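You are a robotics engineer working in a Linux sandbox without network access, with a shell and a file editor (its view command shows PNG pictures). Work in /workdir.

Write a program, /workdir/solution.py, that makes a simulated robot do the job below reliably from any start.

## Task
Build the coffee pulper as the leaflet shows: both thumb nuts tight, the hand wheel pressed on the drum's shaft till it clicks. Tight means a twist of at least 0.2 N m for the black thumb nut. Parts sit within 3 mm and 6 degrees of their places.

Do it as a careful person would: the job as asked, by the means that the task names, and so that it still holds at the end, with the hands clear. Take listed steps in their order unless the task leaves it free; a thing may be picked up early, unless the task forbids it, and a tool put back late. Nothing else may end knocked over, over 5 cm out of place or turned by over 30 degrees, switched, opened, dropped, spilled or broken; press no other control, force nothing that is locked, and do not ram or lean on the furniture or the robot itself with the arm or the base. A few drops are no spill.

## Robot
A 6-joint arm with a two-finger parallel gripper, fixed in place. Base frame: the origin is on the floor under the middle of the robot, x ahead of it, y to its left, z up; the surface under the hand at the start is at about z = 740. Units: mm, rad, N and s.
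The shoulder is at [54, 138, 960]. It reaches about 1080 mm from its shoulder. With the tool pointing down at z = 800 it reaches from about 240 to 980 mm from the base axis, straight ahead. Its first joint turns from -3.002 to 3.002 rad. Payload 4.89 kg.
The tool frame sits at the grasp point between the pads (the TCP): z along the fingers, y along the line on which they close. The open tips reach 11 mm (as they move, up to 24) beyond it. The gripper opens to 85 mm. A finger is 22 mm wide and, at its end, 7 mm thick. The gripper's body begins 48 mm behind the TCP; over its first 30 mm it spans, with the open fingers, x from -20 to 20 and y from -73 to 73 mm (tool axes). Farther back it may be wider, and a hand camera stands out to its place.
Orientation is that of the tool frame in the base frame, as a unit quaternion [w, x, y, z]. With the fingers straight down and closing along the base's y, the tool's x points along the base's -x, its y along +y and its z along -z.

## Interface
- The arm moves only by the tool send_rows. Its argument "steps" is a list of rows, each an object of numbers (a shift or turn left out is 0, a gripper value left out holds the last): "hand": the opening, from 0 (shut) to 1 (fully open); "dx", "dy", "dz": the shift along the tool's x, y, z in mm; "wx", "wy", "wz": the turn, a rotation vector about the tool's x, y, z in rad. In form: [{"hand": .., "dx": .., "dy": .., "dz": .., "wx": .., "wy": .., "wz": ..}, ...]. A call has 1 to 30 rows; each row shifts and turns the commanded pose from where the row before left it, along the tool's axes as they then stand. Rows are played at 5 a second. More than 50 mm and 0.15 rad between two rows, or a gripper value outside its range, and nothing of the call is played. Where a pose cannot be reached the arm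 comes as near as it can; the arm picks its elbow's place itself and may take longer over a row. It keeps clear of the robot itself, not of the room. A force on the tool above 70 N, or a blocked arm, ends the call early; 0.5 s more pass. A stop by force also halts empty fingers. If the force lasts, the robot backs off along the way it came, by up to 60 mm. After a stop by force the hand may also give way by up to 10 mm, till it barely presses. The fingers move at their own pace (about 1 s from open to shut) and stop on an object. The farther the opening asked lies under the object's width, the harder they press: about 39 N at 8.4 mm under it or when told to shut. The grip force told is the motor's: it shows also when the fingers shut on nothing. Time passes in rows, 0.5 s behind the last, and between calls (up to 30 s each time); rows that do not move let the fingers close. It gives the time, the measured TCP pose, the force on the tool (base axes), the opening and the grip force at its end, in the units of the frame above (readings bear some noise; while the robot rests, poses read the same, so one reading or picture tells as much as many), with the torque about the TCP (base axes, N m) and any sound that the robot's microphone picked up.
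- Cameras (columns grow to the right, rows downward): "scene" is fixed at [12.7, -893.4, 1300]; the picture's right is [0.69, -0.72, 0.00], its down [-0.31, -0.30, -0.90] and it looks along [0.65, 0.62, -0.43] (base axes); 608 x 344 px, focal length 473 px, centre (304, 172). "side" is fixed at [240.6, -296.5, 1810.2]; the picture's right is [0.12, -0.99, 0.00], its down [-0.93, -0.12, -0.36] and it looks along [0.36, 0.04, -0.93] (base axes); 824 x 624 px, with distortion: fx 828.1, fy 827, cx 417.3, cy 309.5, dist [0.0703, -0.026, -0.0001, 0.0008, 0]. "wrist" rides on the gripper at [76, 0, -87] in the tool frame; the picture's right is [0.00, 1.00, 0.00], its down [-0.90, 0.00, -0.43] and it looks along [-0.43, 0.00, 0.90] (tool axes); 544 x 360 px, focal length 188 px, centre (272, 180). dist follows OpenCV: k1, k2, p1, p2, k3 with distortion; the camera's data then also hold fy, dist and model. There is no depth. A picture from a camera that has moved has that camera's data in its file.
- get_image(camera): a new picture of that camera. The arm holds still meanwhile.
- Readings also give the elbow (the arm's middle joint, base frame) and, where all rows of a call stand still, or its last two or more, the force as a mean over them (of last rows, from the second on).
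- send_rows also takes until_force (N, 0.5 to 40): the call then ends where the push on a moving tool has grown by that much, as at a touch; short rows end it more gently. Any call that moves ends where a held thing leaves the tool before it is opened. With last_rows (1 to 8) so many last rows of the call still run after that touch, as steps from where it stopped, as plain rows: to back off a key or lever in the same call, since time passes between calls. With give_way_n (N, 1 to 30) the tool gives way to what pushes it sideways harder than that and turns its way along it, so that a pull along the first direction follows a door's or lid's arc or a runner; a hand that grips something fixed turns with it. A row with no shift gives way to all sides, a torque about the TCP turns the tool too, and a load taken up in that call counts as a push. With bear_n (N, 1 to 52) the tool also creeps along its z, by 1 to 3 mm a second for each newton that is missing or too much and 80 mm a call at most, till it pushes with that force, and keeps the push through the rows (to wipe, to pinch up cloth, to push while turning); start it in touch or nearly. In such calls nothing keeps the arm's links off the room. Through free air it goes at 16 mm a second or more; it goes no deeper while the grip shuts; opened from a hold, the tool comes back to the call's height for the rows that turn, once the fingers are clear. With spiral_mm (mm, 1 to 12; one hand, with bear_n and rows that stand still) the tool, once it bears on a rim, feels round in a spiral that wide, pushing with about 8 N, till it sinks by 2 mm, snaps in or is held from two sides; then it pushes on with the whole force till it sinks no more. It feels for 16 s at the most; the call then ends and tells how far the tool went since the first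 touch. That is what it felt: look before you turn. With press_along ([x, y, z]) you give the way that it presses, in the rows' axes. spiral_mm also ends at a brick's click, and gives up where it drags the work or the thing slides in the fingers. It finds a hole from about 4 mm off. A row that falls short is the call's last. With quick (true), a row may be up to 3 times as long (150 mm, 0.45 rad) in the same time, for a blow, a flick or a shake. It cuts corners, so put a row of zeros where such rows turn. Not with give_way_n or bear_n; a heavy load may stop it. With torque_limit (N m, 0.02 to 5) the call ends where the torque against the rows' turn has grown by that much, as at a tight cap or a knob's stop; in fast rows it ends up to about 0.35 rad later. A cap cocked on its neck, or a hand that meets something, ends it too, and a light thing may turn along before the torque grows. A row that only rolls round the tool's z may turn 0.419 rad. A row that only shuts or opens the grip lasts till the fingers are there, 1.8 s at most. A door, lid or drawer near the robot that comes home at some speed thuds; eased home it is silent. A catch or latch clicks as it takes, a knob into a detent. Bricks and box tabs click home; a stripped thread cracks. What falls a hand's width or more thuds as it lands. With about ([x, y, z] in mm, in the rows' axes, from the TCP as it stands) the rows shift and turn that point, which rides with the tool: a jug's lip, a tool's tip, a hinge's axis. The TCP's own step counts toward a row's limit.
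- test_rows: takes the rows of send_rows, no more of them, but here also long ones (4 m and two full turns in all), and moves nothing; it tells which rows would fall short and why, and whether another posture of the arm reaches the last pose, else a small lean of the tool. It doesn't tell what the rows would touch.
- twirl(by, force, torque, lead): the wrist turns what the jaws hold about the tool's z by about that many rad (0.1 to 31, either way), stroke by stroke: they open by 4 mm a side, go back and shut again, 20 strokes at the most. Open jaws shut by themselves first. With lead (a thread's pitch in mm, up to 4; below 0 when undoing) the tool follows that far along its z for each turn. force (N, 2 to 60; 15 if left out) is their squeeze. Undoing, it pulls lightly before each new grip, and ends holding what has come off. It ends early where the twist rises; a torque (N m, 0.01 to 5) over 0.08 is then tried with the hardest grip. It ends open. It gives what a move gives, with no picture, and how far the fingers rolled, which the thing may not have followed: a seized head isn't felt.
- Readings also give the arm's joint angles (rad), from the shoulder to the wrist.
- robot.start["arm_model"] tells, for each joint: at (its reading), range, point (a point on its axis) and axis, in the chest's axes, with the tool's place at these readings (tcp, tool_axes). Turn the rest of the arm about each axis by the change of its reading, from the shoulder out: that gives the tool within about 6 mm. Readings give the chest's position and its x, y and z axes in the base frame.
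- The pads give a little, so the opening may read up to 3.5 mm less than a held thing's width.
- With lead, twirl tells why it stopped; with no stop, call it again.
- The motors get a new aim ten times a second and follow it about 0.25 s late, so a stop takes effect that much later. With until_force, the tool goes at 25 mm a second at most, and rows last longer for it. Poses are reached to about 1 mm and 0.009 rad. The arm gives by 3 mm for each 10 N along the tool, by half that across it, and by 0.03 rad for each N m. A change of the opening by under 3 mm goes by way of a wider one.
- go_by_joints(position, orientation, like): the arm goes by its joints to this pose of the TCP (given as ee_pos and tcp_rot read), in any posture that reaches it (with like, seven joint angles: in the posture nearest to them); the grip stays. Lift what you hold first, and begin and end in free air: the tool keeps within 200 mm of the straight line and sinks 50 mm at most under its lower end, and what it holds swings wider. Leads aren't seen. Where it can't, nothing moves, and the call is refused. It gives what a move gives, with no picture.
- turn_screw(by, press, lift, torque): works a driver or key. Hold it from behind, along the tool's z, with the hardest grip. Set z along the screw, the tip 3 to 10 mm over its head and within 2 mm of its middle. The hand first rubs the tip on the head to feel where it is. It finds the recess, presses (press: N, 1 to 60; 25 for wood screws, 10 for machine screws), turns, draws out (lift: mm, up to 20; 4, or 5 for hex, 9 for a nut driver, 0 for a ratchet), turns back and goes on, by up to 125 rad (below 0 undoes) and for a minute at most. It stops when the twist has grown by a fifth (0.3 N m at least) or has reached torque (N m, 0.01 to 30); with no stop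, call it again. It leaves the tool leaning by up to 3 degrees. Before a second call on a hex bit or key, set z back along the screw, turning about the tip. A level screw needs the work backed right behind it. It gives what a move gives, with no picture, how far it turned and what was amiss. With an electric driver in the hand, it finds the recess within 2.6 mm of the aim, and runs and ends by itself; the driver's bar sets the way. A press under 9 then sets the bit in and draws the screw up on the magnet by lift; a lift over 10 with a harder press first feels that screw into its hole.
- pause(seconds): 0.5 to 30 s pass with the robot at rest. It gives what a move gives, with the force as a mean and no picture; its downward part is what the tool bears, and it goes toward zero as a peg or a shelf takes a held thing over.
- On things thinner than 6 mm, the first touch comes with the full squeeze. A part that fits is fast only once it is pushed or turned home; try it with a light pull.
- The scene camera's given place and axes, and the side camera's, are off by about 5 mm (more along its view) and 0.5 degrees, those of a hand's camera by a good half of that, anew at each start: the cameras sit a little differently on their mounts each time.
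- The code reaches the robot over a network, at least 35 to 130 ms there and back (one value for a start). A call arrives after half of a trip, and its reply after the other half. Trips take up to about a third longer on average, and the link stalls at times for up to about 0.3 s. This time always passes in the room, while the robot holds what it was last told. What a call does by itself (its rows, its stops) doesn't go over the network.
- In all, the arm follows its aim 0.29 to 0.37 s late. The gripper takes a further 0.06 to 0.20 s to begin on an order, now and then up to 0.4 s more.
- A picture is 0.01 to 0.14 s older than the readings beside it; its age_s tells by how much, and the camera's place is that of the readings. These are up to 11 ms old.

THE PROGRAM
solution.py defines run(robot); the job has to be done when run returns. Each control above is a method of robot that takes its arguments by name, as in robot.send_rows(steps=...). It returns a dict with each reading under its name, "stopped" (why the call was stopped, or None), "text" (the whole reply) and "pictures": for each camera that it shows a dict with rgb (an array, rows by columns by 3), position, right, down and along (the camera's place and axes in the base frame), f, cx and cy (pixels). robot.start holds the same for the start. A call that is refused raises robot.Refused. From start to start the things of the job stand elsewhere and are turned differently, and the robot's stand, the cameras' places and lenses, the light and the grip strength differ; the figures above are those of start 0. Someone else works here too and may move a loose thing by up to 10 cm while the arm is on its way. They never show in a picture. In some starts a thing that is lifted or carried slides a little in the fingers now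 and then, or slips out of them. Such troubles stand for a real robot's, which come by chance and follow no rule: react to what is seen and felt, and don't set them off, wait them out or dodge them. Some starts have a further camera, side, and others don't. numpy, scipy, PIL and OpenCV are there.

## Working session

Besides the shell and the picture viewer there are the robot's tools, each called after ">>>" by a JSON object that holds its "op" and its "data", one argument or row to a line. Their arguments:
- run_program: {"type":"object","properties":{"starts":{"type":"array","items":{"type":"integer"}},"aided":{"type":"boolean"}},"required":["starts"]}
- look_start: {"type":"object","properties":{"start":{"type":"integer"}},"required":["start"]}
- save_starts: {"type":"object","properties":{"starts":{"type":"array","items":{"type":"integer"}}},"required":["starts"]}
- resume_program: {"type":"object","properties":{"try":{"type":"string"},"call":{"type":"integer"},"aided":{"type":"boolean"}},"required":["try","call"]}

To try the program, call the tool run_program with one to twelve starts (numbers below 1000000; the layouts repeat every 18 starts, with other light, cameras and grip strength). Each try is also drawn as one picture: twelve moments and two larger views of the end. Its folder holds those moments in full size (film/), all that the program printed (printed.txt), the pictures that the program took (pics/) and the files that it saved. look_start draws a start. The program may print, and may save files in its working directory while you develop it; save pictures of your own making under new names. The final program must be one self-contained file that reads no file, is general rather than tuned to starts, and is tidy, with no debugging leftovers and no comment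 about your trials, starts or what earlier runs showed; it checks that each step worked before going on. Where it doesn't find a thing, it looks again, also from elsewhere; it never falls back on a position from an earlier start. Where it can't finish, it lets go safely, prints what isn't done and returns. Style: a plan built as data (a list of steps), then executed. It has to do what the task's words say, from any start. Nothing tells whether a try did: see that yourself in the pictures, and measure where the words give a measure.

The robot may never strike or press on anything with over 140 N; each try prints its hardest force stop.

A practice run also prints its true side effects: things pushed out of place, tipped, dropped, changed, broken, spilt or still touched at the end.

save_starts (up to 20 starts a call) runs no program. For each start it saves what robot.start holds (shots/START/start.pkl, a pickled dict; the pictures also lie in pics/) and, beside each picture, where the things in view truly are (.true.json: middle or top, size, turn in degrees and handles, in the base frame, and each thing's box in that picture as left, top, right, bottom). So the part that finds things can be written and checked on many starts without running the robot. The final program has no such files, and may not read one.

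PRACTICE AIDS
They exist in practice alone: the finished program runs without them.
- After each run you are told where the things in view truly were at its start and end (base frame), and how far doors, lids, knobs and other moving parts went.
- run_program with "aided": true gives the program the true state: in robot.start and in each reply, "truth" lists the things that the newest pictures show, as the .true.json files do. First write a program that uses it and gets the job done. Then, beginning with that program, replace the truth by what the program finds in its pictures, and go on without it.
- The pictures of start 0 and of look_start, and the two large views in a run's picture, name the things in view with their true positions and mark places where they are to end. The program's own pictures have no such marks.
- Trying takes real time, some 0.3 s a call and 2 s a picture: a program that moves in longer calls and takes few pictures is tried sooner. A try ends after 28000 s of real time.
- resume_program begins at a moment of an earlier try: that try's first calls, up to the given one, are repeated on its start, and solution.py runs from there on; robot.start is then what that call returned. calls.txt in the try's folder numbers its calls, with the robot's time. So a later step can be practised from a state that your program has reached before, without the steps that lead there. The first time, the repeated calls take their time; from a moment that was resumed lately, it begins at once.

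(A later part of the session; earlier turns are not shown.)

View /workdir/runs/015_start0/film.png

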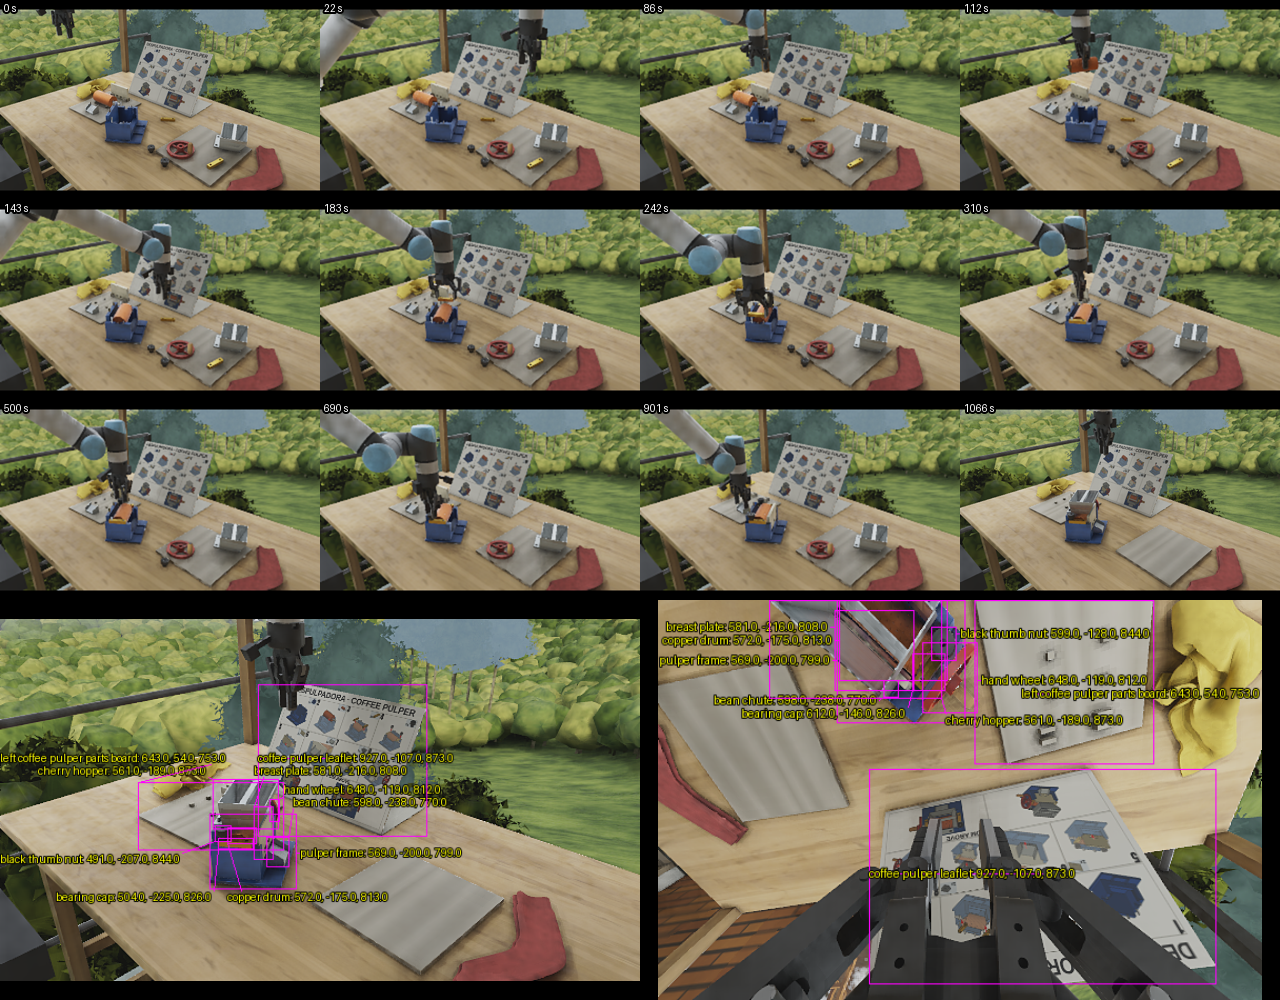

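```bash
cd /workdir && for s in 8 11; do echo == $s; cat runs/015_start$s/log.txt | cut -c1-200 | grep -v "in place"; done
```

```text
== 8
[46|c28|p14] stock dr[352,752,776]0.59 ho[771,486,778]0.47 pl[422,803,785]0.60 wh[638,395,776]0.58 ch[272,696,769]0.56 ca[833,375,755]0.58 ca[700,242,754]0.54 nu[610,264,752]0.65 nu[764,351,761]0.59 b
[82|c34|p17] inspect drum [351,752,776] 0.54 moved 0 rest 0 tilt 0 TRUE[0,0,1]t90
    choose cost 2.0 w56 g0.0 lean 5>55 
    picked c42 w 55.5 seen 0.51 n150
   ! send_rows c48 120.7 stopped in row 2: it sank and bears again, or is held from two sides   [-1,1,-3] 55.5
[121|c48|p20]  push TRUE[1,-1,1]t90 -> [0.1,0.3,20.1] F [2,1,-3] False
   ! send_rows c52 132.4 stopped in row 2: it sank and bears again, or is held from two sides   [0,0,-2] 55.7
[132|c52|p21]  push TRUE[0,-1,0]t99 -> [1.8,-1.8,22.1] F [0,0,-2] False
    p22 SLID [1.4,0.2,-0.3][0,-9.3,0.3] TRUE[1,0,0]t95 was TRUE[-1,-1,-1]t95
   ! send_rows c59 162.8    [-10,2,8] 55.3
[163|c59|p22]  push TRUE[1,0,0]t95 -> [1.2,0.4,-1] F [6,9,8] True
[178|c67|p25]  sits True 0.54/0.54 n363 [0.5,0.2] TRUE[0,1,-1]t90
[187|c73|p28] inspect cap [700,242,753] 0.63 moved 1 rest 0 tilt 11 TRUE[0,0,-1]t11
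    choose cost 2.7 w64 g0.8 lean 11>0 
    picked c82 w 64.1 seen 0.77 n132
[224|c91|p31]  push TRUE[0,1,-1]t2 -> [0.5,0.1,1.1] F [0,0,0] True
[235|c99|p34]  sits True 0.58/0.59 n312 [1,2.8] TRUE[0,1,0]t0
[244|c105|p37] inspect cap [833,375,755] 0.65 moved 0 rest 0 tilt 0 TRUE[0,1,0]t0
    choose cost 2.7 w64 g0.8 lean 0>0 
    picked c115 w 63.8 seen 0.61 n132
[280|c123|p40]  push TRUE[0,-1,0]t0 -> [0.3,-0.3,0] F [1,-1,0] True
[293|c131|p43]  sits True 0.64/0.66 n329 [1.1,0.4] TRUE[0,-1,0]t0
[300|c137|p46] inspect nut [610,264,752] 0.55 moved 0 rest 0 tilt 0 TRUE[0,1,0]t0
    choose cost 0.2 w26 g0.0 lean 0>0 
    picked c146 w 26.3 seen 0.52 n76
[331|c156|p49]  push TRUE[0,-1,0]t0 -> [0.7,-0.1,0.1] F [3,-1,0] True
   ! twirl c166 509.5 the twist at the wrist rose to the torque asked for  3.491 [0,0,0] 38.4
[519|c173|p52]  sits True 0.52/0.52 n212 [1.3,1] TRUE[-1,0,0]t0
[528|c179|p55] inspect nut [764,351,761] 0.54 moved 0 rest 0 tilt 0 TRUE[0,1,0]t0
    choose cost 0.3 w26 g0.0 lean 0>0 
    picked c187 w 25.4 seen 0.53 n76
[562|c200|p58]  push TRUE[0,0,0]t0 -> [0.6,0.2,0.1] F [0,0,1] True
   ! twirl c211 742.0 the twist at the wrist rose to the torque asked for  4.381 [0,-1,-1] 40.6
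[752|c218|p61]  sits True 0.54/0.56 n210 [1.4,1.4] TRUE[0,0,0]t0
[760|c224|p64] inspect plate [422,803,785] 0.70 moved 0 rest 0 tilt 0 TRUE[0,1,0]t0
    choose cost 1.3 w10 g0.2 lean 0>0 
    picked c237 w 10.0 seen 0.76 n86
[804|c247|p67]  push TRUE[0,-1,0]t1 -> [0.2,0.2,-0.1] F [0,1,-2] True
[818|c255|p70]  sits True 0.75/0.77 n446 [1.6,0.3] TRUE[0,-1,0]t0
[826|c261|p73] inspect chute [272,697,769] 0.72 moved 0 rest 0 tilt 0 TRUE[0,0,0]t0
    choose cost 1.2 w56 g0.3 lean 0>0 
    picked c268 w 56.1 seen 0.64 n203
[860|c276|p76]  push TRUE[0,0,0]t1 -> [-0.4,0.2,1.1] F [0,1,0] True
[872|c284|p79]  sits True 0.64/0.67 n309 [1.8,1.2] TRUE[-1,-1,1]t0
[880|c290|p82] inspect hopper [770,485,778] 0.50 moved 1 rest 0 tilt 0 TRUE[0,1,0]t0
    choose cost 0.4 w12 g0.0 lean 0>0 
    picked c299 w 11.9 seen 0.50 n319
[914|c307|p85]  push TRUE[0,0,1]t0 -> [0.7,-0.2,-0.1] F [1,0,0] True
[926|c315|p88]  sits True 0.49/0.49 n1322 [1.3,0.6] TRUE[-1,0,0]t0
[933|c321|p91] inspect wheel [638,395,776] 0.58 moved 0 rest 0 tilt 0 TRUE[0,0,-1]t0
    choose cost 2.7 w18 g0.4 lean 45>45 
    picked c329 w 18.1 seen 0.32 n111
   ! send_rows c337 970.3 stopped in row 15: the force on the tool changed by as much as was asked; the commanded pose now lies on the row's line, as far along as the tool got snap  [0,2,0] 18.1
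[970|c337|p94]  push TRUE[0,0,-1]t90 -> [-0.5,0.7,0.2] F [2,0,0] True
[987|c346|p97]  sits True 0.60/0.62 n481 [1.2,0.5] TRUE[-1,-1,-1]t90
## The pulper is built.
== 11
[49|c28|p14] stock dr[914,-205,776]0.56 ho[627,-628,778]0.47 pl[981,-260,785]0.52 wh[402,-513,771]0.61 ch[840,-142,769]0.56 ca[713,-581,746]0.55 ca[519,-352,746]0.43 nu[553,-570,761]0.63 nu[617,-792,7
[87|c34|p17] inspect drum [914,-205,776] 0.57 moved 1 rest 0 tilt 0 TRUE[-1,-1,1]t90
    choose cost 3.6 w56 g1.2 lean 30>41 
## the drum: it has been moved
[133|c54|p27] stock  bare 135
[149|c60|p30] inspect drum [913,-205,777] 0.61 moved 1 rest 0 tilt 5 TRUE[0,-1,0]t90
    choose cost 3.6 w56 g1.2 lean 30>41 
## the drum: it has been moved
[192|c78|p39] stock  bare 145
[207|c84|p42] inspect drum [913,-205,777] 0.56 moved 0 rest 0 tilt 5 TRUE[0,-1,0]t90
    choose cost 3.6 w56 g1.2 lean 30>41 
## the drum: it has been moved
[248|c104|p52] stock  bare 136
[264|c110|p55] inspect drum [913,-205,777] 0.58 moved 1 rest 0 tilt 5 TRUE[0,-1,0]t90
    choose cost 3.6 w56 g1.2 lean 30>41 
## the drum: it has been moved
[305|c128|p64] stock  bare 144
[321|c134|p67] inspect drum [914,-205,777] 0.59 moved 0 rest 0 tilt 5 TRUE[-1,-1,0]t90
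    choose cost 3.6 w56 g1.2 lean 30>41 
## the drum: it has been moved
[366|c154|p77] stock  bare 135
[385|c160|p80] inspect drum [914,-205,777] 0.59 moved 1 rest 0 tilt 5 TRUE[-1,-1,0]t90
    choose cost 3.6 w56 g1.2 lean 30>41 
## the drum: it has been moved
[426|c178|p89] stock  bare 144
[442|c184|p92] inspect drum [914,-205,777] 0.58 moved 0 rest 0 tilt 5 TRUE[-1,-1,0]t90
    choose cost 3.6 w56 g1.2 lean 30>41 
## the drum: it has been moved
[488|c204|p102] stock  bare 135
[506|c210|p105] inspect drum [913,-205,777] 0.59 moved 1 rest 0 tilt 5 TRUE[0,-1,0]t90
    choose cost 3.6 w56 g1.2 lean 30>41 
## the drum: it has been moved
[548|c228|p114] stock  bare 147
[564|c234|p117] inspect drum [914,-205,777] 0.60 moved 0 rest 0 tilt 5 TRUE[-1,-1,0]t90
    choose cost 3.6 w56 g1.2 lean 30>41 
## the drum: it has been moved
[607|c254|p127] stock  bare 133
[623|c260|p130] inspect drum [914,-205,777] 0.58 moved 1 rest 0 tilt 5 TRUE[-1,-1,0]t90
    choose cost 3.6 w56 g1.2 lean 30>41 
## the drum: it has been moved
## the drum: the arm fell short
[677|c287|p143] stock  bare 139
[693|c293|p146] inspect drum [914,-205,777] 0.59 moved 1 rest 0 tilt 5 TRUE[-1,-1,0]t90
    choose cost 3.6 w56 g1.2 lean 30>41 
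## the drum: it has been moved
[730|c311|p155] stock  bare 145
[745|c317|p158] inspect drum [913,-205,777] 0.59 moved 0 rest 0 tilt 5 TRUE[0,-1,0]t90
    choose cost 3.6 w56 g1.2 lean 30>41 
## the drum: it has been moved
[787|c337|p168] stock  bare 135
[804|c343|p171] inspect drum [914,-205,777] 0.59 moved 1 rest 0 tilt 5 TRUE[-1,-1,0]t90
    choose cost 3.6 w56 g1.2 lean 30>41 
## the drum: it has been moved
## Not done: the drum, the right bearing cap, the left bearing cap, the right thumb nut, the left thumb nut, the breast plate, the bean chute, the hopper, the hand wheel
```

```bash
cd /workdir && cat src/a_geom.py src/b_parts.py
```

```text
import itertools
import math
from dataclasses import dataclass
from functools import cached_property, lru_cache

import cv2
import numpy as np
from numpy.linalg import inv
from scipy.spatial import ConvexHull
from scipy.spatial.transform import Rotation

# ---------------------------------------------------------------- poses (4 x 4, mm)

X, Y, Z = np.eye(3)
TABLE_Z = 740.0
BOARD_Z = 749.0


def unit(v):
    v = np.asarray(v, float)
    return v / np.maximum(np.linalg.norm(v, axis=-1, keepdims=True), 1e-12)


def pose(at=(0, 0, 0), axes=None):
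    T = np.eye(4)
    T[:3, 3] = at
    if axes is not None:
        T[:3, :3] = axes
    return T


def shift(x=0.0, y=0.0, z=0.0):
    return pose((x, y, z))


def spin(vector, about=(0, 0, 0)):
    """The turn by a rotation vector about a point."""
    R = cv2.Rodrigues(np.asarray(vector, float))[0]
    return pose(about - R @ np.asarray(about, float), R)


def turn(axis, degrees):
    return spin(np.asarray(axis, float) * math.radians(degrees))


def apply(T, points):
    return np.asarray(points, float) @ T[:3, :3].T + T[:3, 3]


def rotvec(T):
    return Rotation.from_matrix(T[:3, :3]).as_rotvec()


def degrees_between(a, b):
    return math.degrees(math.acos(np.clip(unit(a) @ unit(b), -1, 1)))


def gap(A, B):
    """Distance (mm) and angle (degrees) between two poses."""
    return np.linalg.norm(A[:3, 3] - B[:3, 3]), math.degrees(np.linalg.norm(rotvec(inv(A) @ B)))


def heading(v):
    return math.degrees(math.atan2(v[1], v[0]))


def across(axis):
    """Two unit vectors square to the axis and to each other."""
    u = unit(np.cross(axis, X if abs(axis[0]) < 0.9 else Y))
    return u, np.cross(axis, u)


def circle(centre, axis, radius, count):
    u, v = across(axis)
    a = (np.arange(count)[:, None] + 0.5) * 2 * np.pi / count
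    return centre + radius * (np.cos(a) * u + np.sin(a) * v), np.cos(a) * v - np.sin(a) * u


# ---------------------------------------------------------------- shapes

class Piece:
    """A convex body. A round one also has its axis: (end, other end, radius)."""

    def __init__(self, corners, axis=None):
        self.corners = np.asarray(corners, float)
        self.planes = np.unique(ConvexHull(self.corners).equations.round(5) + 0.0, axis=0)
        self.axis = axis

    def edges(self, step):
        """Points and directions along each edge."""
        if self.axis:
            a, b, radius = self.axis
            return [circle(end, unit(b - a), radius, max(10, int(6.3 * radius / step))) for end in (a, b)]
        on = np.abs(self.corners @ self.planes[:, :3].T + self.planes[:, 3]) < 0.01
        lines = []
        for i, j in itertools.combinations(range(len(on)), 2):
            if (on[i] & on[j]).sum() >= 2:
                a, b = self.corners[[i, j]]
                count = int(np.linalg.norm(b - a) / step)
                if count:
                    share = (np.arange(count)[:, None] + 0.5) / count
                    lines.append((a + share * (b - a), np.tile(unit(b - a), (count, 1))))
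        return lines


def box(xs, ys, zs):
    return Piece(list(itertools.product(xs, ys, zs)))


def rod(a, b, radius):
    a, b = np.array(a, float), np.array(b, float)
    return Piece(np.vstack([circle(end, unit(b - a), radius, 16)[0] for end in (a, b)]), (a, b, radius))


def post(x, y, zs, radius):
    return rod((x, y, zs[0]), (x, y, zs[1]), radius)


def prism(xs, section):
    """A body with a convex (y, z) section, between two values of x."""
    return Piece([(x, y, z) for x in xs for y, z in section])


class Shape:
    """A union of convex pieces.

    Plain pieces hide and collide, but show no edges; rings (centre, axis, radius) are further edges, as of holes.
    """

    def __init__(self, pieces, plain=(), rings=(), step=3.1):
        self.drawn, self.pieces, self.rings, self.step = pieces, [*pieces, *plain], rings, step
        self.planes = np.vstack([p.planes for p in self.pieces])
        self.first = np.cumsum([0] + [len(p.planes) for p in self.pieces[:-1]])
        self.corners = np.vstack([p.corners for p in self.pieces])
        self.low, self.high = self.corners.min(0), self.corners.max(0)
        self.middle = (self.low + self.high) / 2
        self.radius = np.linalg.norm(self.corners - self.middle, axis=1).max()

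    @cached_property
    def edges(self):
        """Points and directions along the edges that a picture can show."""
        lines = []
        for piece in self.drawn:
            for points, along in piece.edges(self.step):
                real = self.depth(points) > -0.3 if piece.axis else self.is_crease(points, along)
                lines.append(np.hstack([points, along])[real])
        for centre, axis, radius in self.rings:
            lines.append(np.hstack(circle(np.array(centre, float), axis, radius, max(10, int(6.3 * radius / self.step)))))
        return np.hsplit(np.vstack(lines), 2)

    @cached_property
    def skin(self):
        """The points with which the shape first touches another."""
        points = [self.corners]
        for piece in self.pieces:
            if piece.axis:
                a, b, radius = piece.axis
                count = 2 + int(np.linalg.norm(b - a) / max(self.step, radius / 3))
                points += [circle(c, unit(b - a), radius, 16)[0] for c in np.linspace(a, b, count)]
            else:
                points += [line for line, _ in piece.edges(self.step)]
        return np.vstack(points)

    @cached_property
    def core(self):
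        """Points spread through the body."""
        points = np.random.default_rng(0).uniform(self.low, self.high, (4000, 3))
        return points[self.depth(points) < -0.6][:60]

    def depth(self, points):
        """How far each point lies outside the shape (at least); negative inside."""
        return np.maximum.reduceat(points @ self.planes[:, :3].T + self.planes[:, 3], self.first, axis=1).min(1)

    def least_depth(self, points, limit):
        near = points[np.all((points > self.low - limit) & (points < self.high + limit), axis=1)]
        return min(limit, self.depth(near).min()) if len(near) else limit

    def is_crease(self, points, along):
        probes = points[:, None] + circle(np.zeros(3), along[0], 0.3, 24)[0]
        inside = (self.depth(probes.reshape(-1, 3)) < 0).reshape(len(points), 24).sum(1)
        return (inside % 12) != 0

    def hides(self, points, eye):
        """Whether the shape lies between each point and the eye (one place, or one for each point)."""
        start = points @ self.planes[:, :3].T + self.planes[:, 3] + 0.05
        rate = (eye - points) @ self.planes[:, :3].T
        cross = -start / np.where(np.abs(rate) < 1e-9, 1e-9, rate)
        enter = np.maximum.reduceat(np.where(rate < -1e-9, cross, 0), self.first, axis=1)
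        leave = np.minimum.reduceat(np.where(rate < -1e-9, 1, cross), self.first, axis=1)
        return (np.minimum(leave, 1) > np.maximum(enter, 0) + 1e-4).any(1)

    def outline(self, eye):
        """Points and directions of the edges and the round sides that are seen from the eye."""
        points, along = ([part] for part in self.edges)
        for a, b, radius in (piece.axis for piece in self.drawn if piece.axis):
            axis = unit(b - a)
            out = eye - a - axis * (axis @ (eye - a))
            far = np.linalg.norm(out)
            if far > 1.5 * radius:
                count = max(1, int(np.linalg.norm(b - a) / self.step))
                line = a + (np.arange(count)[:, None] + 0.5) / count * (b - a)
                side = np.cross(axis, out) * math.sqrt(1 - (radius / far) ** 2)
                points += [line + radius / far * (out * radius / far + s * side) for s in (1, -1)]
                along += [np.tile(axis, (count, 1))] * 2
        points, along = np.vstack(points), np.vstack(along)
        seen = ~self.hides(points, eye)
        return points[seen], along[seen]


def clearance(shape, T, other, U, limit=20.0):
    """The distance between two shapes at their poses, up to a limit; negative where they overlap."""
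    M = inv(U) @ T
    middle = apply(M, shape.middle)
    if np.linalg.norm(middle - np.clip(middle, other.low, other.high)) > shape.radius + limit:
        return limit
    return shape.least_depth(apply(inv(M), other.skin), other.least_depth(apply(M, shape.skin), limit))


# ---------------------------------------------------------------- the gripper and the kit

PAD_HALF = 11.0
PAD_LENGTH = 37.0


def tip_reach(width):
    """How far the finger tips reach beyond the TCP at an opening."""
    return math.sqrt(57 ** 2 - (width / 2 - 6) ** 2) - 32.8


@lru_cache(maxsize=None)
def gripper(width):
    """The gripper and its camera in the tool frame, at an opening in whole mm."""
    h, t = width / 2, tip_reach(width)
    elbow = (63 + width / 8, -64 - width / 3.4)
    sections = [(PAD_HALF, [(h, t), (h + 7.5, t), (h + 7.5, t - PAD_LENGTH), (h, t - PAD_LENGTH)]),
                (7.5, [(h + 7, t - 6), (h + 13, t - 8), (h + 14, t - 45), (h + 7, t - 45)]),
                (14, [(h + 1, t - 44), (h + 14, t - 38), (h + 31, t - 48), (h + 31, t - 60), (h + 1, t - 58)]),
                (19.5, [(h + 1, t - 47), (h + 13, t - 47), (19, -88), (7, -88)]),
                (17, [(h + 20, t - 52), (h + 31, t - 50), elbow, (elbow[0] - 4, elbow[1] - 12), (30, -97), (25, -85)])]
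    fingers = [prism((-x, x), [(side * y, z) for y, z in section]) for x, section in sections for side in (1, -1)]
    body = [box((-20, 20), (-30, 30), (-82, -48)), post(0, 0, (-190, -78), 39),
            box((-62, -30), (-22, 22), (-114, -68)), box((30, 99), (-17, 17), (-118, -83))]
    return Shape(fingers + body, step=5.0)


@dataclass
class Pinch:
    """A place where the pads can hold a part: a patch (half sizes across and along the approach) on either side."""
    centre: tuple
    closing: np.ndarray
    approach: np.ndarray
    width: float
    patch: tuple
    leans: range
    cost: float = 0.0
    slides: tuple = (0,)
    bites: tuple = (6, 9, 12, 16, 22)


@dataclass(eq=False)
class Kind:
    """What is known of a kind of thing.

    tint: middles and spreads of its log(red / green), log(blue / green) and log brightness, against the table's wood.
    downs: the directions that can point down when it rests, the usual one first.
    twins: the turns that leave it the same; a round thing has its axis along z.
    likes: the turns that leave it looking nearly the same.
    """
    name: str
    shape: Shape
    tint: tuple
    downs: tuple = (-Z,)
    twins: tuple = (np.eye(4),)
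    round: bool = False
    pinches: tuple = ()
    likes: tuple = ()

    @cached_property
    def rests(self):
        """Its poses on a level surface, with its middle over the origin."""
        rests = []
        for down in self.downs:
            R = turn(unit(np.cross(down, -Z)) if abs(down[2]) < 1 else X, degrees_between(down, -Z))
            rests.append(shift(*-apply(R, self.shape.middle)[:2], -apply(R, self.shape.corners)[:, 2].min()) @ R)
        return rests


def frame_shape():
    pieces = [box((-84, 84), (-88, 52), (0, 9)), box((-60, 60), (34, 48), (9, 104)), box((-60, 60), (-48, -30), (9, 32)),
              box((-28.5, 28.5), (-88, -84.3), (9, 16))]
    for s in (1, -1):
        wall = (60 * s, 74 * s)
        pieces += [box(wall, (-48, -6.7), (9, 80)), box(wall, (6.7, 48), (9, 80)), box(wall, (-6.7, 6.7), (9, 68)),
                   post(67 * s, 22, (80, 104), 3), post(67 * s, -22, (80, 89), 2.6), post(28 * s, 41, (104, 118), 3.8),
                   box((53 * s, 60 * s), (-48, -45), (32, 80)), box((53 * s, 60 * s), (-34, -30), (32, 80)),
                   box((28.5 * s, 32.5 * s), (-88, -48), (9, 16))]
    return Shape(pieces, step=4.1)


def plate_shape():
    bands = [box((-59, 59), (-5, 5), zs) for zs in ((0, 6), (20, 72))]
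    return Shape(bands + [box(xs, (-5, 5), (6, 20)) for xs in ((-59, -21), (-7, 7), (21, 59))])


def chute_shape():
    slabs = [((-25, 25), 6.6, 26), ((25, 28), 20.6, 40), ((-28, -25), 20.6, 40)]
    return Shape([prism(xs, [(-17, 0), (17, 0), (-17, low), (17, high)]) for xs, low, high in slabs], step=2.6)


def hopper_shape():
    def corner(right, back, top, inset):
        return ((56 if top else 40) - inset) * (1 if right else -1), 28.5 - inset if back else (-60 if top else -39) + inset, 58 * top

    ring = [(0, 0), (1, 0), (1, 1), (0, 1)]
    walls = [Piece([corner(*c, top, inset) for c in (ring[k], ring[k - 1]) for top in (0, 1) for inset in (0, 2)]) for k in range(4)]
    return Shape(walls + [box((-53, 53), (-21, -9), (47, 58)), box((-40, 40), (27.5, 49), (0, 4.7))],
                 rings=[((x, 41, 4.7), Z, 4.3) for x in (-28, 28)], step=4.1)


def wheel_shape():
    angles = np.linspace(0, 2 * np.pi, 17)
    rim = [Piece([(r * np.cos(a), r * np.sin(a), z) for r in (40.9, 49.9) for a in angles[k:k + 2] for z in (0.05, 9.95)]) for k in range(16)]
    return Shape([post(0, 0, (0, 20), 13), post(43, 0, (10, 53), 9), box((-41, 41), (-4, 4), (2, 7)), box((-4, 4), (-41, 41), (2, 7))],
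                 rim, [((0, 0, z), Z, r) for z in (0, 10) for r in (40, 50)] + [((0, 0, z), Z, 6.3) for z in (0, 20)], step=4.1)


def rolls(step):
    return tuple(turn(Z, degrees) for degrees in range(0, 360, step))


NARROW, WIDE, AROUND = range(-30, 31, 15), range(-60, 61, 15), range(-180, 180, 15)
HALF_TURN = rolls(180)

WOOD = (0, 0, 0), (0.06, 0.08, 0.6)
GREY = (-0.11, 0.19, 0.1), (0.07, 0.08, 0.6)
STEEL = (-0.14, 0.25, 0), (0.07, 0.09, 0.8)
BLACK = (-0.11, 0.24, -0.9), (0.08, 0.1, 0.3)
BLUE = (-0.38, 0.65, -0.5), (0.22, 0.2, 1)
COPPER = (0.27, -0.16, -0.1), (0.11, 0.12, 0.6)
BRASS = (0.1, -0.52, -0.4), (0.12, 0.2, 0.7)
RED = (0.55, 0.14, -0.4), (0.2, 0.13, 0.7)

BOARD = Kind("board", Shape([box((-120, 120), (-130, 130), (0, 9))], step=8.1), GREY, twins=HALF_TURN)
LEAFLET = Kind("leaflet", Shape([prism((-210, 210), [(0, 2), (114, 265), (116, 264), (2, 1)])],
                                [prism((-209, 209), [(2, 0), (114, 260), (190, 0)])], step=10.1), GREY)
FRAME = Kind("frame", frame_shape(), BLUE)
DRUM = Kind("drum", Shape([post(0, 0, zs, r) for zs, r in (((-58, 58), 28), ((-70, -58), 6), ((58, 76), 6), ((76, 86), 9.5), ((86, 106), 6))], step=4.1),
            COPPER, (Y,), rolls(5), True,
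            (Pinch((0, 0, 0), X, Y, 56, (50, 0), WIDE),), (turn(Y, 180),))
CAP = Kind("cap", Shape([box((-7, 7), (-32, 32), (0, 12))], rings=[((0, y, z), Z, 3.4) for y in (-22, 22) for z in (0, 12)], step=2.1),
           BRASS, (-Z, X), HALF_TURN + tuple(spin(np.pi * axis, (0, 0, 6)) for axis in (X, Y)), False,
           (Pinch((0, 0, 6), Y, -Z, 64, (7, 6), range(-90, 91, 15), slides=(0, 4, -4, 7.5, -7.5)), Pinch((0, 0, 6), X, -Z, 14, (26, 6), WIDE, slides=(0, 11, -11, 22, -22)),
            Pinch((0, 0, 6), Z, X, 12, (26, 7), WIDE)))
NUT = Kind("nut", Shape([post(0, 0, (0, 12), 7), post(0, 0, (12, 24), 13)], rings=[((0, 0, z), Z, 3.2) for z in (0, 24)], step=2.1),
           BLACK, (-Z, Z, Y), rolls(15), True,
           (Pinch((0, 0, 18), X, -Z, 26, (0, 6), AROUND), Pinch((0, 0, 6), X, Z, 14, (0, 6), WIDE, 0.5)),
           (spin(np.pi * Y, (0, 0, 12)),))
PLATE = Kind("plate", plate_shape(), GREY, (-Z, Y, X, Z), likes=(spin(np.pi * Y, (0, 0, 36)),), pinches=(
    Pinch((0, 0, 36), Y, -Z, 10, (59, 36), AROUND, slides=(0, 20, -20)),
    Pinch((0, 0, 36), Z, Y, 72, (59, 5), WIDE, slides=(0, 12, -12, 24, -24, 36, -36), bites=(0, 2, 4, 6, 8)),
    Pinch((0, 0, 36), Z, -Y, 72, (59, 5), WIDE, slides=(0, 12, -12, 24, -24, 36, -36), bites=(0, 2, 4, 6, 8))))
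CHUTE = Kind("chute", chute_shape(), STEEL, (-Z, Y, X, -X, unit((0, -19.4, 34))), pinches=(
    Pinch((0, 0, 14), X, -Z, 56, (16, 14), AROUND, slides=(0, 5, -5)), Pinch((0, 0, 11), Y, X, 34, (11, 28), AROUND, 1)), likes=HALF_TURN[1:])
HOPPER = Kind("hopper", hopper_shape(), STEEL,
              (-Z, Z, unit((58, 0, -16)), unit((-58, 0, -16)), unit((0, -58, -21)), unit((0, 53.3, 20.5))), pinches=(
                  Pinch((0, -15, 52.5), Y, -Z, 12, (45, 5.5), WIDE), Pinch((0, 27.5, 29), Y, -Z, 2, (38, 29), AROUND, 2),
                  Pinch((0, 40, 2.4), Z, -Y, 4.7, (38, 9), WIDE, 2)), likes=(spin(np.pi * Z, (0, -15.5, 0)),))
WHEEL = Kind("wheel", wheel_shape(), RED, (-Z, unit((-43, 0, 101))), pinches=(
    *(Pinch((0, 0, 14), S[:3, 1], -Z, 26, (0, 6), WIDE if k % 2 == 0 else NARROW) for k, S in enumerate(rolls(45)[:4])),
    *(Pinch((43, 0, 34), S[:3, 1], -Z, 18, (0, 12), range(-65, 66, 10)) for S in rolls(45)[:4]),
    *(Pinch(apply(S, (45, 0, 5)), Z, -S[:3, 0], 10, (10, 5), NARROW) for S in rolls(30)[2:-1])), likes=rolls(90)[1:])
```

```bash
cd /workdir && cat src/c_vision.py
```

```text
# ---------------------------------------------------------------- pictures

GAMMA = 1.5


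def sample(image, uv, how=cv2.INTER_LINEAR):
    return cv2.remap(image, uv.astype(np.float32), None, how)


def log_colours(rgb):
    """log(red / green), log(blue / green) and log brightness (against the picture's median) of each pixel."""
    r, g, b = cv2.split(np.log(cv2.GaussianBlur(rgb.astype(np.float32), (0, 0), 0.7) + 8))
    light = (r + g + b) / 3
    return cv2.merge([r - g, b - g, light - np.median(light[:len(light) * 2 // 3:3, ::3])])


class Picture:
    """A picture of the hand's camera, with the gripper masked out, and with it a held thing if one is given."""

    def __init__(self, data, tool, width, mount, held=None):
        self.rgb = np.ascontiguousarray(data["rgb"], np.uint8)
        axes = Rotation.from_matrix(np.stack([data["right"], data["down"], data["along"]], 1)).as_matrix()
        self.camera = pose(data["position"], axes)
        self.f, self.centre = data["f"], np.array([data["cx"], data["cy"]]) - 0.5
        self.size = np.array(self.rgb.shape[1::-1])
        hand = np.zeros(self.rgb.shape[:2], np.uint8)
        bodies = [(piece, tool) for piece in gripper(round(min(width, FULL_OPEN))).pieces[:-3]]
        for piece, T in bodies + ([(piece, held.pose) for piece in held.kind.shape.pieces] if held else []):
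            Q = apply(inv(self.camera @ mount) @ T, piece.corners)
            cv2.fillConvexPoly(hand, cv2.convexHull(self.project(Q).round().astype(np.int32)), 1)
        self.free = 1 - cv2.dilate(hand, np.ones((9, 9), np.uint8))
        self.free[:3] = self.free[-3:] = self.free[:, :3] = self.free[:, -3:] = 0

    def project(self, Q):
        return Q[..., :2] / np.maximum(Q[..., 2:], 1) * self.f + self.centre

    def shows(self, Q):
        """Whether points (in the camera's frame) fall on the open part of the picture."""
        u, v = np.clip(self.project(Q).round(), 0, self.size - 1).astype(int).T
        return (self.free[v, u] > 0) & (Q[:, 2] > 20)

    @cached_property
    def slopes(self):
        """The change of each colour along the columns and along the rows."""
        light = cv2.GaussianBlur((self.rgb.astype(np.float32) / 255) ** GAMMA, (0, 0), 0.6)
        gain = 255 / 32 / GAMMA * (cv2.GaussianBlur(light, (0, 0), 1.5) + 0.005) ** (1 / GAMMA - 1)
        return cv2.Scharr(light, -1, 1, 0) * gain, cv2.Scharr(light, -1, 0, 1) * gain

    @cached_property
    def colours(self):
        return log_colours(self.rgb)

    def edge_offsets(self, uv, normals, reach):
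        """For each point: how far along its normal the likeliest edge lies (pixels), and how clear it is (0 to 1)."""
        steps = np.arange(-2 * reach - 1, 2 * reach + 1.01, 0.5)
        du, dv = (sample(slope, uv[:, None] + steps[:, None] * normals[:, None], cv2.INTER_CUBIC) for slope in self.slopes)
        nu, nv = normals.T.astype(np.float32)[:, :, None, None]
        athwart, lengthwise = np.linalg.norm(du * nu + dv * nv, axis=2), np.linalg.norm(dv * nu - du * nv, axis=2)
        a, b, c = athwart[:, :-2], athwart[:, 1:-1], athwart[:, 2:]
        offsets = steps[1:-1] + 0.25 * (a - c) / np.minimum(a - 2 * b + c, -1e-6)
        strength = np.maximum(b - 1.5 * lengthwise[:, 1:-1], 0) ** 2
        strength = strength / (strength + 25) * ((b >= a) & (b > c))
        best = np.arange(len(uv)), (strength * np.exp(-0.5 * (offsets / reach) ** 2)).argmax(1)
        return np.where(strength[best] > 0, offsets[best], 0), strength[best]


@dataclass(eq=False)
class Thing:
    kind: Kind
    pose: np.ndarray
    score: float = 0.0
    points: int = 0

    @property
    def middle(self):
        return apply(self.pose, self.kind.shape.middle)


# How far a fit may stray from its first guess: three shifts (mm), then three turns (degrees).
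LOOSE = (10, 10, 5, 8, 8, 15)
LEVEL = (10, 10, 0.01, 0.01, 0.01, 15)
NUDGED = (1, 1, 0.01, 0.01, 0.01, 1)
SEATED = (0.7, 0.7, 0.5, 0.7, 0.7, 1)
HELD = (0.7, 0.4, 0.4, 0.3, 1, 0.3)
SLID = (2, 0.4, 0.4, 0.3, 3, 0.3)
MOUNT = (3, 3, 3, 0.3, 0.3, 0.3)
LIKELY, SURE = 0.25, 0.45


def stiffness(spread):
    return 1 / np.array([*spread[:3], *np.radians(spread[3:])]) ** 2


class Vision:
    """Finds things in pictures. mount is the camera's true pose in its given one."""

    def __init__(self):
        self.mount = np.eye(4)
        self.wood = np.array([0.13, -0.24, 0])

    def balance(self, pictures):
        """Takes the colour of the table's wood from the pictures."""
        colours = np.vstack([p.colours[p.free > 0][::11] for p in pictures])
        self.wood[:2] = np.median(colours[(np.abs(colours - (0.25, -0.41, 0)) < (0.2, 0.29, 1)).all(1), :2], axis=0)

    def tinted(self, colours, tint):
        """How well colours agree with a tint, from 0 to 1."""
        return np.exp(-0.5 * np.square((colours - np.float32(self.wood + tint[0])) / np.float32(tint[1])).sum(-1))

    def seen_edges(self, thing, picture, others):
        """The points and directions of a thing's edges that the picture can show, in the thing's frame."""
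        camera = picture.camera @ self.mount
        eye = camera[:3, 3]
        points, along = thing.kind.shape.outline(apply(inv(thing.pose), eye))
        keep = picture.shows(apply(inv(camera) @ thing.pose, points))
        keep &= np.linalg.norm(np.cross(unit(apply(thing.pose, points) - eye), along @ thing.pose[:3, :3].T), axis=1) > 0.25
        for other in others:
            apart = np.linalg.norm(np.cross(other.middle - eye, unit(thing.middle - eye)))
            if keep.any() and apart < thing.kind.shape.radius + other.kind.shape.radius:
                M = inv(other.pose)
                keep[keep] = ~other.kind.shape.hides(apply(M @ thing.pose, points[keep] + 0.6 * thing.pose[2, :3]), apply(M, eye))
        return points[keep], along[keep]

    def fit(self, thing, pictures, others=(), spread=LOOSE, reaches=(4, 3, 2, 1.5, 1), pivot=None, calibrate=False):
        """The thing moved so that its edges lie on those of the pictures. Its score is the share that is borne out.

        spread counts along the axes of the pivot, by default the base's axes at the thing's middle.
        """
        pivot = pose(thing.middle) if pivot is None else pivot
        prior = np.concatenate([stiffness(spread), stiffness(MOUNT) * (3 if calibrate else 1e9)])
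        state = np.concatenate([np.zeros(6), self.mount[:3, 3], rotvec(self.mount)]) if calibrate else np.zeros(12)
        found = Thing(thing.kind, thing.pose)
        for count, reach in enumerate(reaches):
            if count % 3 == 0:
                seen = [(picture, *self.seen_edges(found, picture, others)) for picture in pictures]
            H, b, borne = np.diag(prior), -prior * state, 0.0
            for picture, points, along in seen:
                if len(points) == 0:
                    continue
                camera = picture.camera @ self.mount
                M = inv(camera) @ found.pose
                Q, D = apply(M, points), along @ M[:3, :3].T
                normals = unit(D[:, :2] - Q[:, :2] / Q[:, 2:] * D[:, 2:])[:, ::-1] * (-1, 1)
                offsets, strength = picture.edge_offsets(picture.project(Q), normals, reach)
                slope = np.hstack([normals, -(normals * Q[:, :2]).sum(1, keepdims=True) / Q[:, 2:]]) * picture.f / Q[:, 2:]
                N = inv(pivot) @ camera
                pull = slope @ N[:3, :3].T
                J = np.hstack([pull, np.cross(apply(N, Q) - state[:3], pull), -slope, -np.cross(Q, slope)])
                weight = strength / (1 + (offsets / (0.4 * reach)) ** 2)
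                H, b = H + J.T @ (J * weight[:, None]), b + J.T @ (weight * offsets)
                borne += strength @ np.exp(-0.5 * (offsets / 0.7) ** 2)
            state += np.linalg.solve(H, b)
            found.pose = pivot @ pose(state[:3]) @ spin(state[3:6]) @ inv(pivot) @ thing.pose
            found.points = sum(len(points) for _, points, _ in seen)
            found.score = borne / (found.points + 15)
            if calibrate:
                self.mount = pose(state[6:9]) @ spin(state[9:])
        return found

    def tint_share(self, thing, pictures, others):
        """How well the pictures show the thing's colour where its body would be."""
        shares = []
        for picture in pictures:
            camera = picture.camera @ self.mount
            points = apply(thing.pose, thing.kind.shape.core)
            points = points[picture.shows(apply(inv(camera), points))]
            for other in others:
                M = inv(other.pose)
                points = points[~other.kind.shape.hides(apply(M, points), apply(M, camera[:3, 3]))]
            if len(points):
                uv = picture.project(apply(inv(camera), points))
                shares += list(self.tinted(sample(picture.colours, uv[None])[0], thing.kind.tint))
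        return sum(shares) / (len(shares) + 10)

    def judge(self, thing, pictures, others, spread, reaches=(5, 4, 3, 2, 1.5, 1)):
        """Fits a thing, and scores it by its edges and its colour."""
        found = self.fit(thing, pictures, others, spread, reaches)
        found.score *= min(1.0, self.tint_share(found, pictures, others) / 0.4)
        return found

    def resolve(self, thing, pictures, others):
        """The best of a thing's poses near a guess. A look-alike or a leaning pose has to fit clearly better."""
        options = []
        for index, like in enumerate((np.eye(4), *thing.kind.likes)):
            guess, handicap = Thing(thing.kind, thing.pose @ like), 0.02 * (index > 0)
            options += [(self.judge(levelled(guess, z), pictures, others, LEVEL), handicap) for z in floors(thing.kind)]
            if thing.kind.pinches:
                options.append((self.judge(guess, pictures, others, LOOSE), handicap + 0.08))
        return max(options, key=lambda option: option[0].score - option[1])[0]

    def slid(self, part, pads, picture, margin):
        """The pose of a part that has clearly slid between the pads, else None. It shows only across the line of sight."""
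        sight = pads[:3, :3].T @ (part.middle - picture.camera[:3, 3])
        pivot = pads @ spin(math.atan2(sight[0], sight[2]) * Y)
        options = []
        for x, angle in ((0, 0), (3, 0), (-3, 0), (6, 0), (-6, 0), *itertools.product((0, 4, -4), (8, -8))):
            guess = Thing(part.kind, pivot @ shift(x) @ turn(Y, angle) @ inv(pivot) @ part.pose)
            found = self.fit(guess, [picture], (), SLID, (3, 2, 1.5, 1, 1), pivot)
            off, angle = gap(found.pose @ inv(part.pose) @ pivot, pivot)
            options.append((found.score - 0.004 * (off + angle), off > 1.5 or angle > 5, found.pose))
        merit, far, T = max(options, key=lambda option: option[0])
        return T if far and merit > self.fit(part, [picture], (), HELD, (2, 1.5, 1), pivot).score + margin else None

    def locate(self, kind, pictures, others, around, half):
        """The best match for a kind within a square of the table; rare rests are tried if the usual one fails."""
        best = None
        for rests in filter(None, (kind.rests[:1], kind.rests[1:])):
            guesses = self.search(kind, pictures, others, around, half, rests)
            guesses = [guess for guess in guesses if guess.score > 0.8 * guesses[0].score]
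            fits = sorted((self.judge(guess, pictures, others, LEVEL) for guess in guesses), key=lambda t: -t.score)
            fits = [self.resolve(thing, pictures, others) for thing in fits[:2]]
            best = max(fits + ([best] if best else []), key=lambda t: t.score)
            if best.score > SURE:
                break
        return best

    def search(self, kind, pictures, others, around, half, rests, count=6):
        """The likeliest poses of a kind at rest within a square of the table, best first."""
        cell = float(np.clip(kind.shape.radius / 20, 2, 8))
        margin = math.ceil(kind.shape.radius / cell) + 6
        size = 2 * math.ceil(half / cell)
        view = Overhead(self, pictures, kind.tint, np.subtract(around[:2], (size / 2 + margin) * cell), cell, size + 2 * margin)
        guesses = [shift(z=z) @ turn(Z, yaw) @ rest for rest in rests for yaw in distinct_yaws(kind, rest) for z in floors(kind)]
        best, which = np.full((size, size), -1.0, np.float32), np.zeros((size, size), int)
        for index, guess in enumerate(guesses):
            score = view.match(kind, guess, margin)
            which[score > best] = index
            best = np.maximum(best, score)
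        for other in others:
            if other.kind is not BOARD or kind is BOARD:
                hull = cv2.convexHull(view.cells(apply(other.pose, other.kind.shape.corners)).astype(np.int32) - margin)
                cv2.fillConvexPoly(best, hull, -1.0)
        found = []
        for _ in range(count):
            row, column = np.unravel_index(best.argmax(), best.shape)
            at = view.corner + (np.array([column, row]) + margin) * cell
            found.append(Thing(kind, shift(*at) @ guesses[which[row, column]], best[row, column]))
            cv2.circle(best, (int(column), int(row)), 5, -1.0, -1)
        return found


def floors(kind):
    return (TABLE_Z, BOARD_Z) if kind.pinches else (TABLE_Z,)


def levelled(thing, z):
    """The thing in its nearest rest, on a floor at this height."""
    rest = max(thing.kind.rests, key=lambda rest: rest[2, :3] @ thing.pose[2, :3])
    down = thing.pose[:3, :3] @ -rest[2, :3]
    if thing.kind.round and abs(rest[2, 2]) < 0.1:
        down = -unit(Z - thing.pose[2, 2] * thing.pose[:3, 2])
    T = spin(unit(np.cross(down, -Z)) * math.radians(degrees_between(down, -Z)), thing.middle) @ thing.pose
    return Thing(thing.kind, shift(z=z - apply(T, thing.kind.shape.corners)[:, 2].min()) @ T)


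def distinct_yaws(kind, rest):
    """Headings that cover all looks of a kind at a rest."""
    if kind.round and abs(rest[2, 2]) > 0.9:
        return [0]
    half_turn = inv(rest) @ turn(Z, 180) @ rest
    return range(0, 180 if any(gap(half_turn, twin)[1] < 1 for twin in kind.twins) else 360, 3 if kind is LEAFLET else 6)


class Overhead:
    """What several pictures agree on, as maps of level planes above the table."""

    def __init__(self, vision, pictures, tint, corner, cell, size):
        self.corner, self.cell, self.size = corner, cell, size
        self.layers, self.outlines, self.views = {}, {}, []
        for picture in pictures:
            camera = picture.camera @ vision.mount
            blur = 0.35 * cell * picture.f / (camera[2, 3] - TABLE_Z)
            image = cv2.merge([*cv2.split(picture.rgb.astype(np.float32)), vision.tinted(picture.colours, tint)])
            self.views.append((picture, camera, cv2.GaussianBlur(image, (0, 0), blur)))

    def cells(self, points):
        return ((points[:, :2] - self.corner) / self.cell).round().astype(int)

    def layer(self, z):
        """For the plane at a height: the evidence for an edge in each of eight directions, then for the tint."""
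        level = round((z - TABLE_Z) / self.cell / 2)
        if level not in self.layers:
            z = TABLE_Z + level * self.cell * 2
            plane = np.array([[self.cell, 0, self.corner[0]], [0, self.cell, self.corner[1]], [0, 0, z], [0, 0, 1]])
            total = np.zeros((4, self.size, self.size), np.float32)
            for picture, camera, image in self.views:
                lens = np.array([[picture.f, 0, picture.centre[0]], [0, picture.f, picture.centre[1]], [0, 0, 1]])
                flat, shown = (cv2.warpPerspective(source, lens @ (inv(camera) @ plane)[:3], (self.size,) * 2,
                                                   flags=cv2.INTER_LINEAR | cv2.WARP_INVERSE_MAP) for source in (image, picture.free))
                grid = np.arange(self.size, dtype=np.float32)
                ahead = (inv(camera) @ plane)[2].astype(np.float32)
                shown = cv2.erode(shown, np.ones((3, 3))) * (ahead[0] * grid + ahead[1] * grid[:, None] + ahead[2] > 20)
                dx, dy = (cv2.Scharr(flat, -1, k, 1 - k, scale=1 / 32) for k in (1, 0))
                xx, yy, xy = (cv2.transform(a * b, np.float32([[1, 1, 1, 0]])) for a, b in ((dx, dx), (dy, dy), (dx, dy)))
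                weight = shown / (xx + yy + 100)
                total += [(yy - xx) * weight, -2 * xy * weight, flat[..., 3] * shown, shown]
            cosine, sine, tint = total[:3] / (total[3] + 0.7)
            self.layers[level] = [cosine * math.cos(a) + sine * math.sin(a) for a in np.arange(8) * np.pi / 4] + [tint]
        return self.layers[level]

    def match(self, kind, guess, margin):
        """A map of how well the kind would fit, were the guess shifted there."""
        shape, eye = kind.shape, apply(inv(guess), (0, 0, guess[2, 3] + 350))
        key = tuple(guess[2, :3].round(3))
        if key not in self.outlines:
            eyes = circle(eye, guess[2, :3], 130, 4)[0]
            lines = np.vstack([np.hstack(shape.outline(eye)) for eye in eyes])
            lines = lines[(np.abs(lines[:, 3:] @ guess[2, :3]) < 0.95) & (apply(guess, lines[:, :3])[:, 2] < TABLE_Z + 130)]
            self.outlines[key] = np.hsplit(np.random.default_rng(0).permutation(lines)[:140], 2)
        points, along = apply(guess, self.outlines[key][0]), self.outlines[key][1] @ guess[:3, :3].T
        directions = (np.arctan2(along[:, 1], along[:, 0]) * 8 / np.pi).round().astype(int) % 8
        corners, ways = apply(guess, shape.corners), circle(0, Z, 1, 16)[0]
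        halo = corners[(corners @ ways.T).argmax(0)] + 4 * self.cell * ways
        halo[:, 2] = corners[:, 2].min()
        core = apply(guess, shape.core)
        core = core[core[:, 2] < TABLE_Z + 130][:30]
        size, score = self.size - 2 * margin, 0
        for places, channels, weight in ((points, directions, 1), (core, [8] * len(core), 0.4), (halo, [8] * len(halo), -0.2)):
            total = np.zeros((size, size), np.float32)
            for (column, row), z, channel in zip((places[:, :2] / self.cell).round().astype(int) + margin, places[:, 2], channels):
                total += self.layer(z)[channel][row:row + size, column:column + size]
            score = score + total * (weight / len(places))
        return score
```

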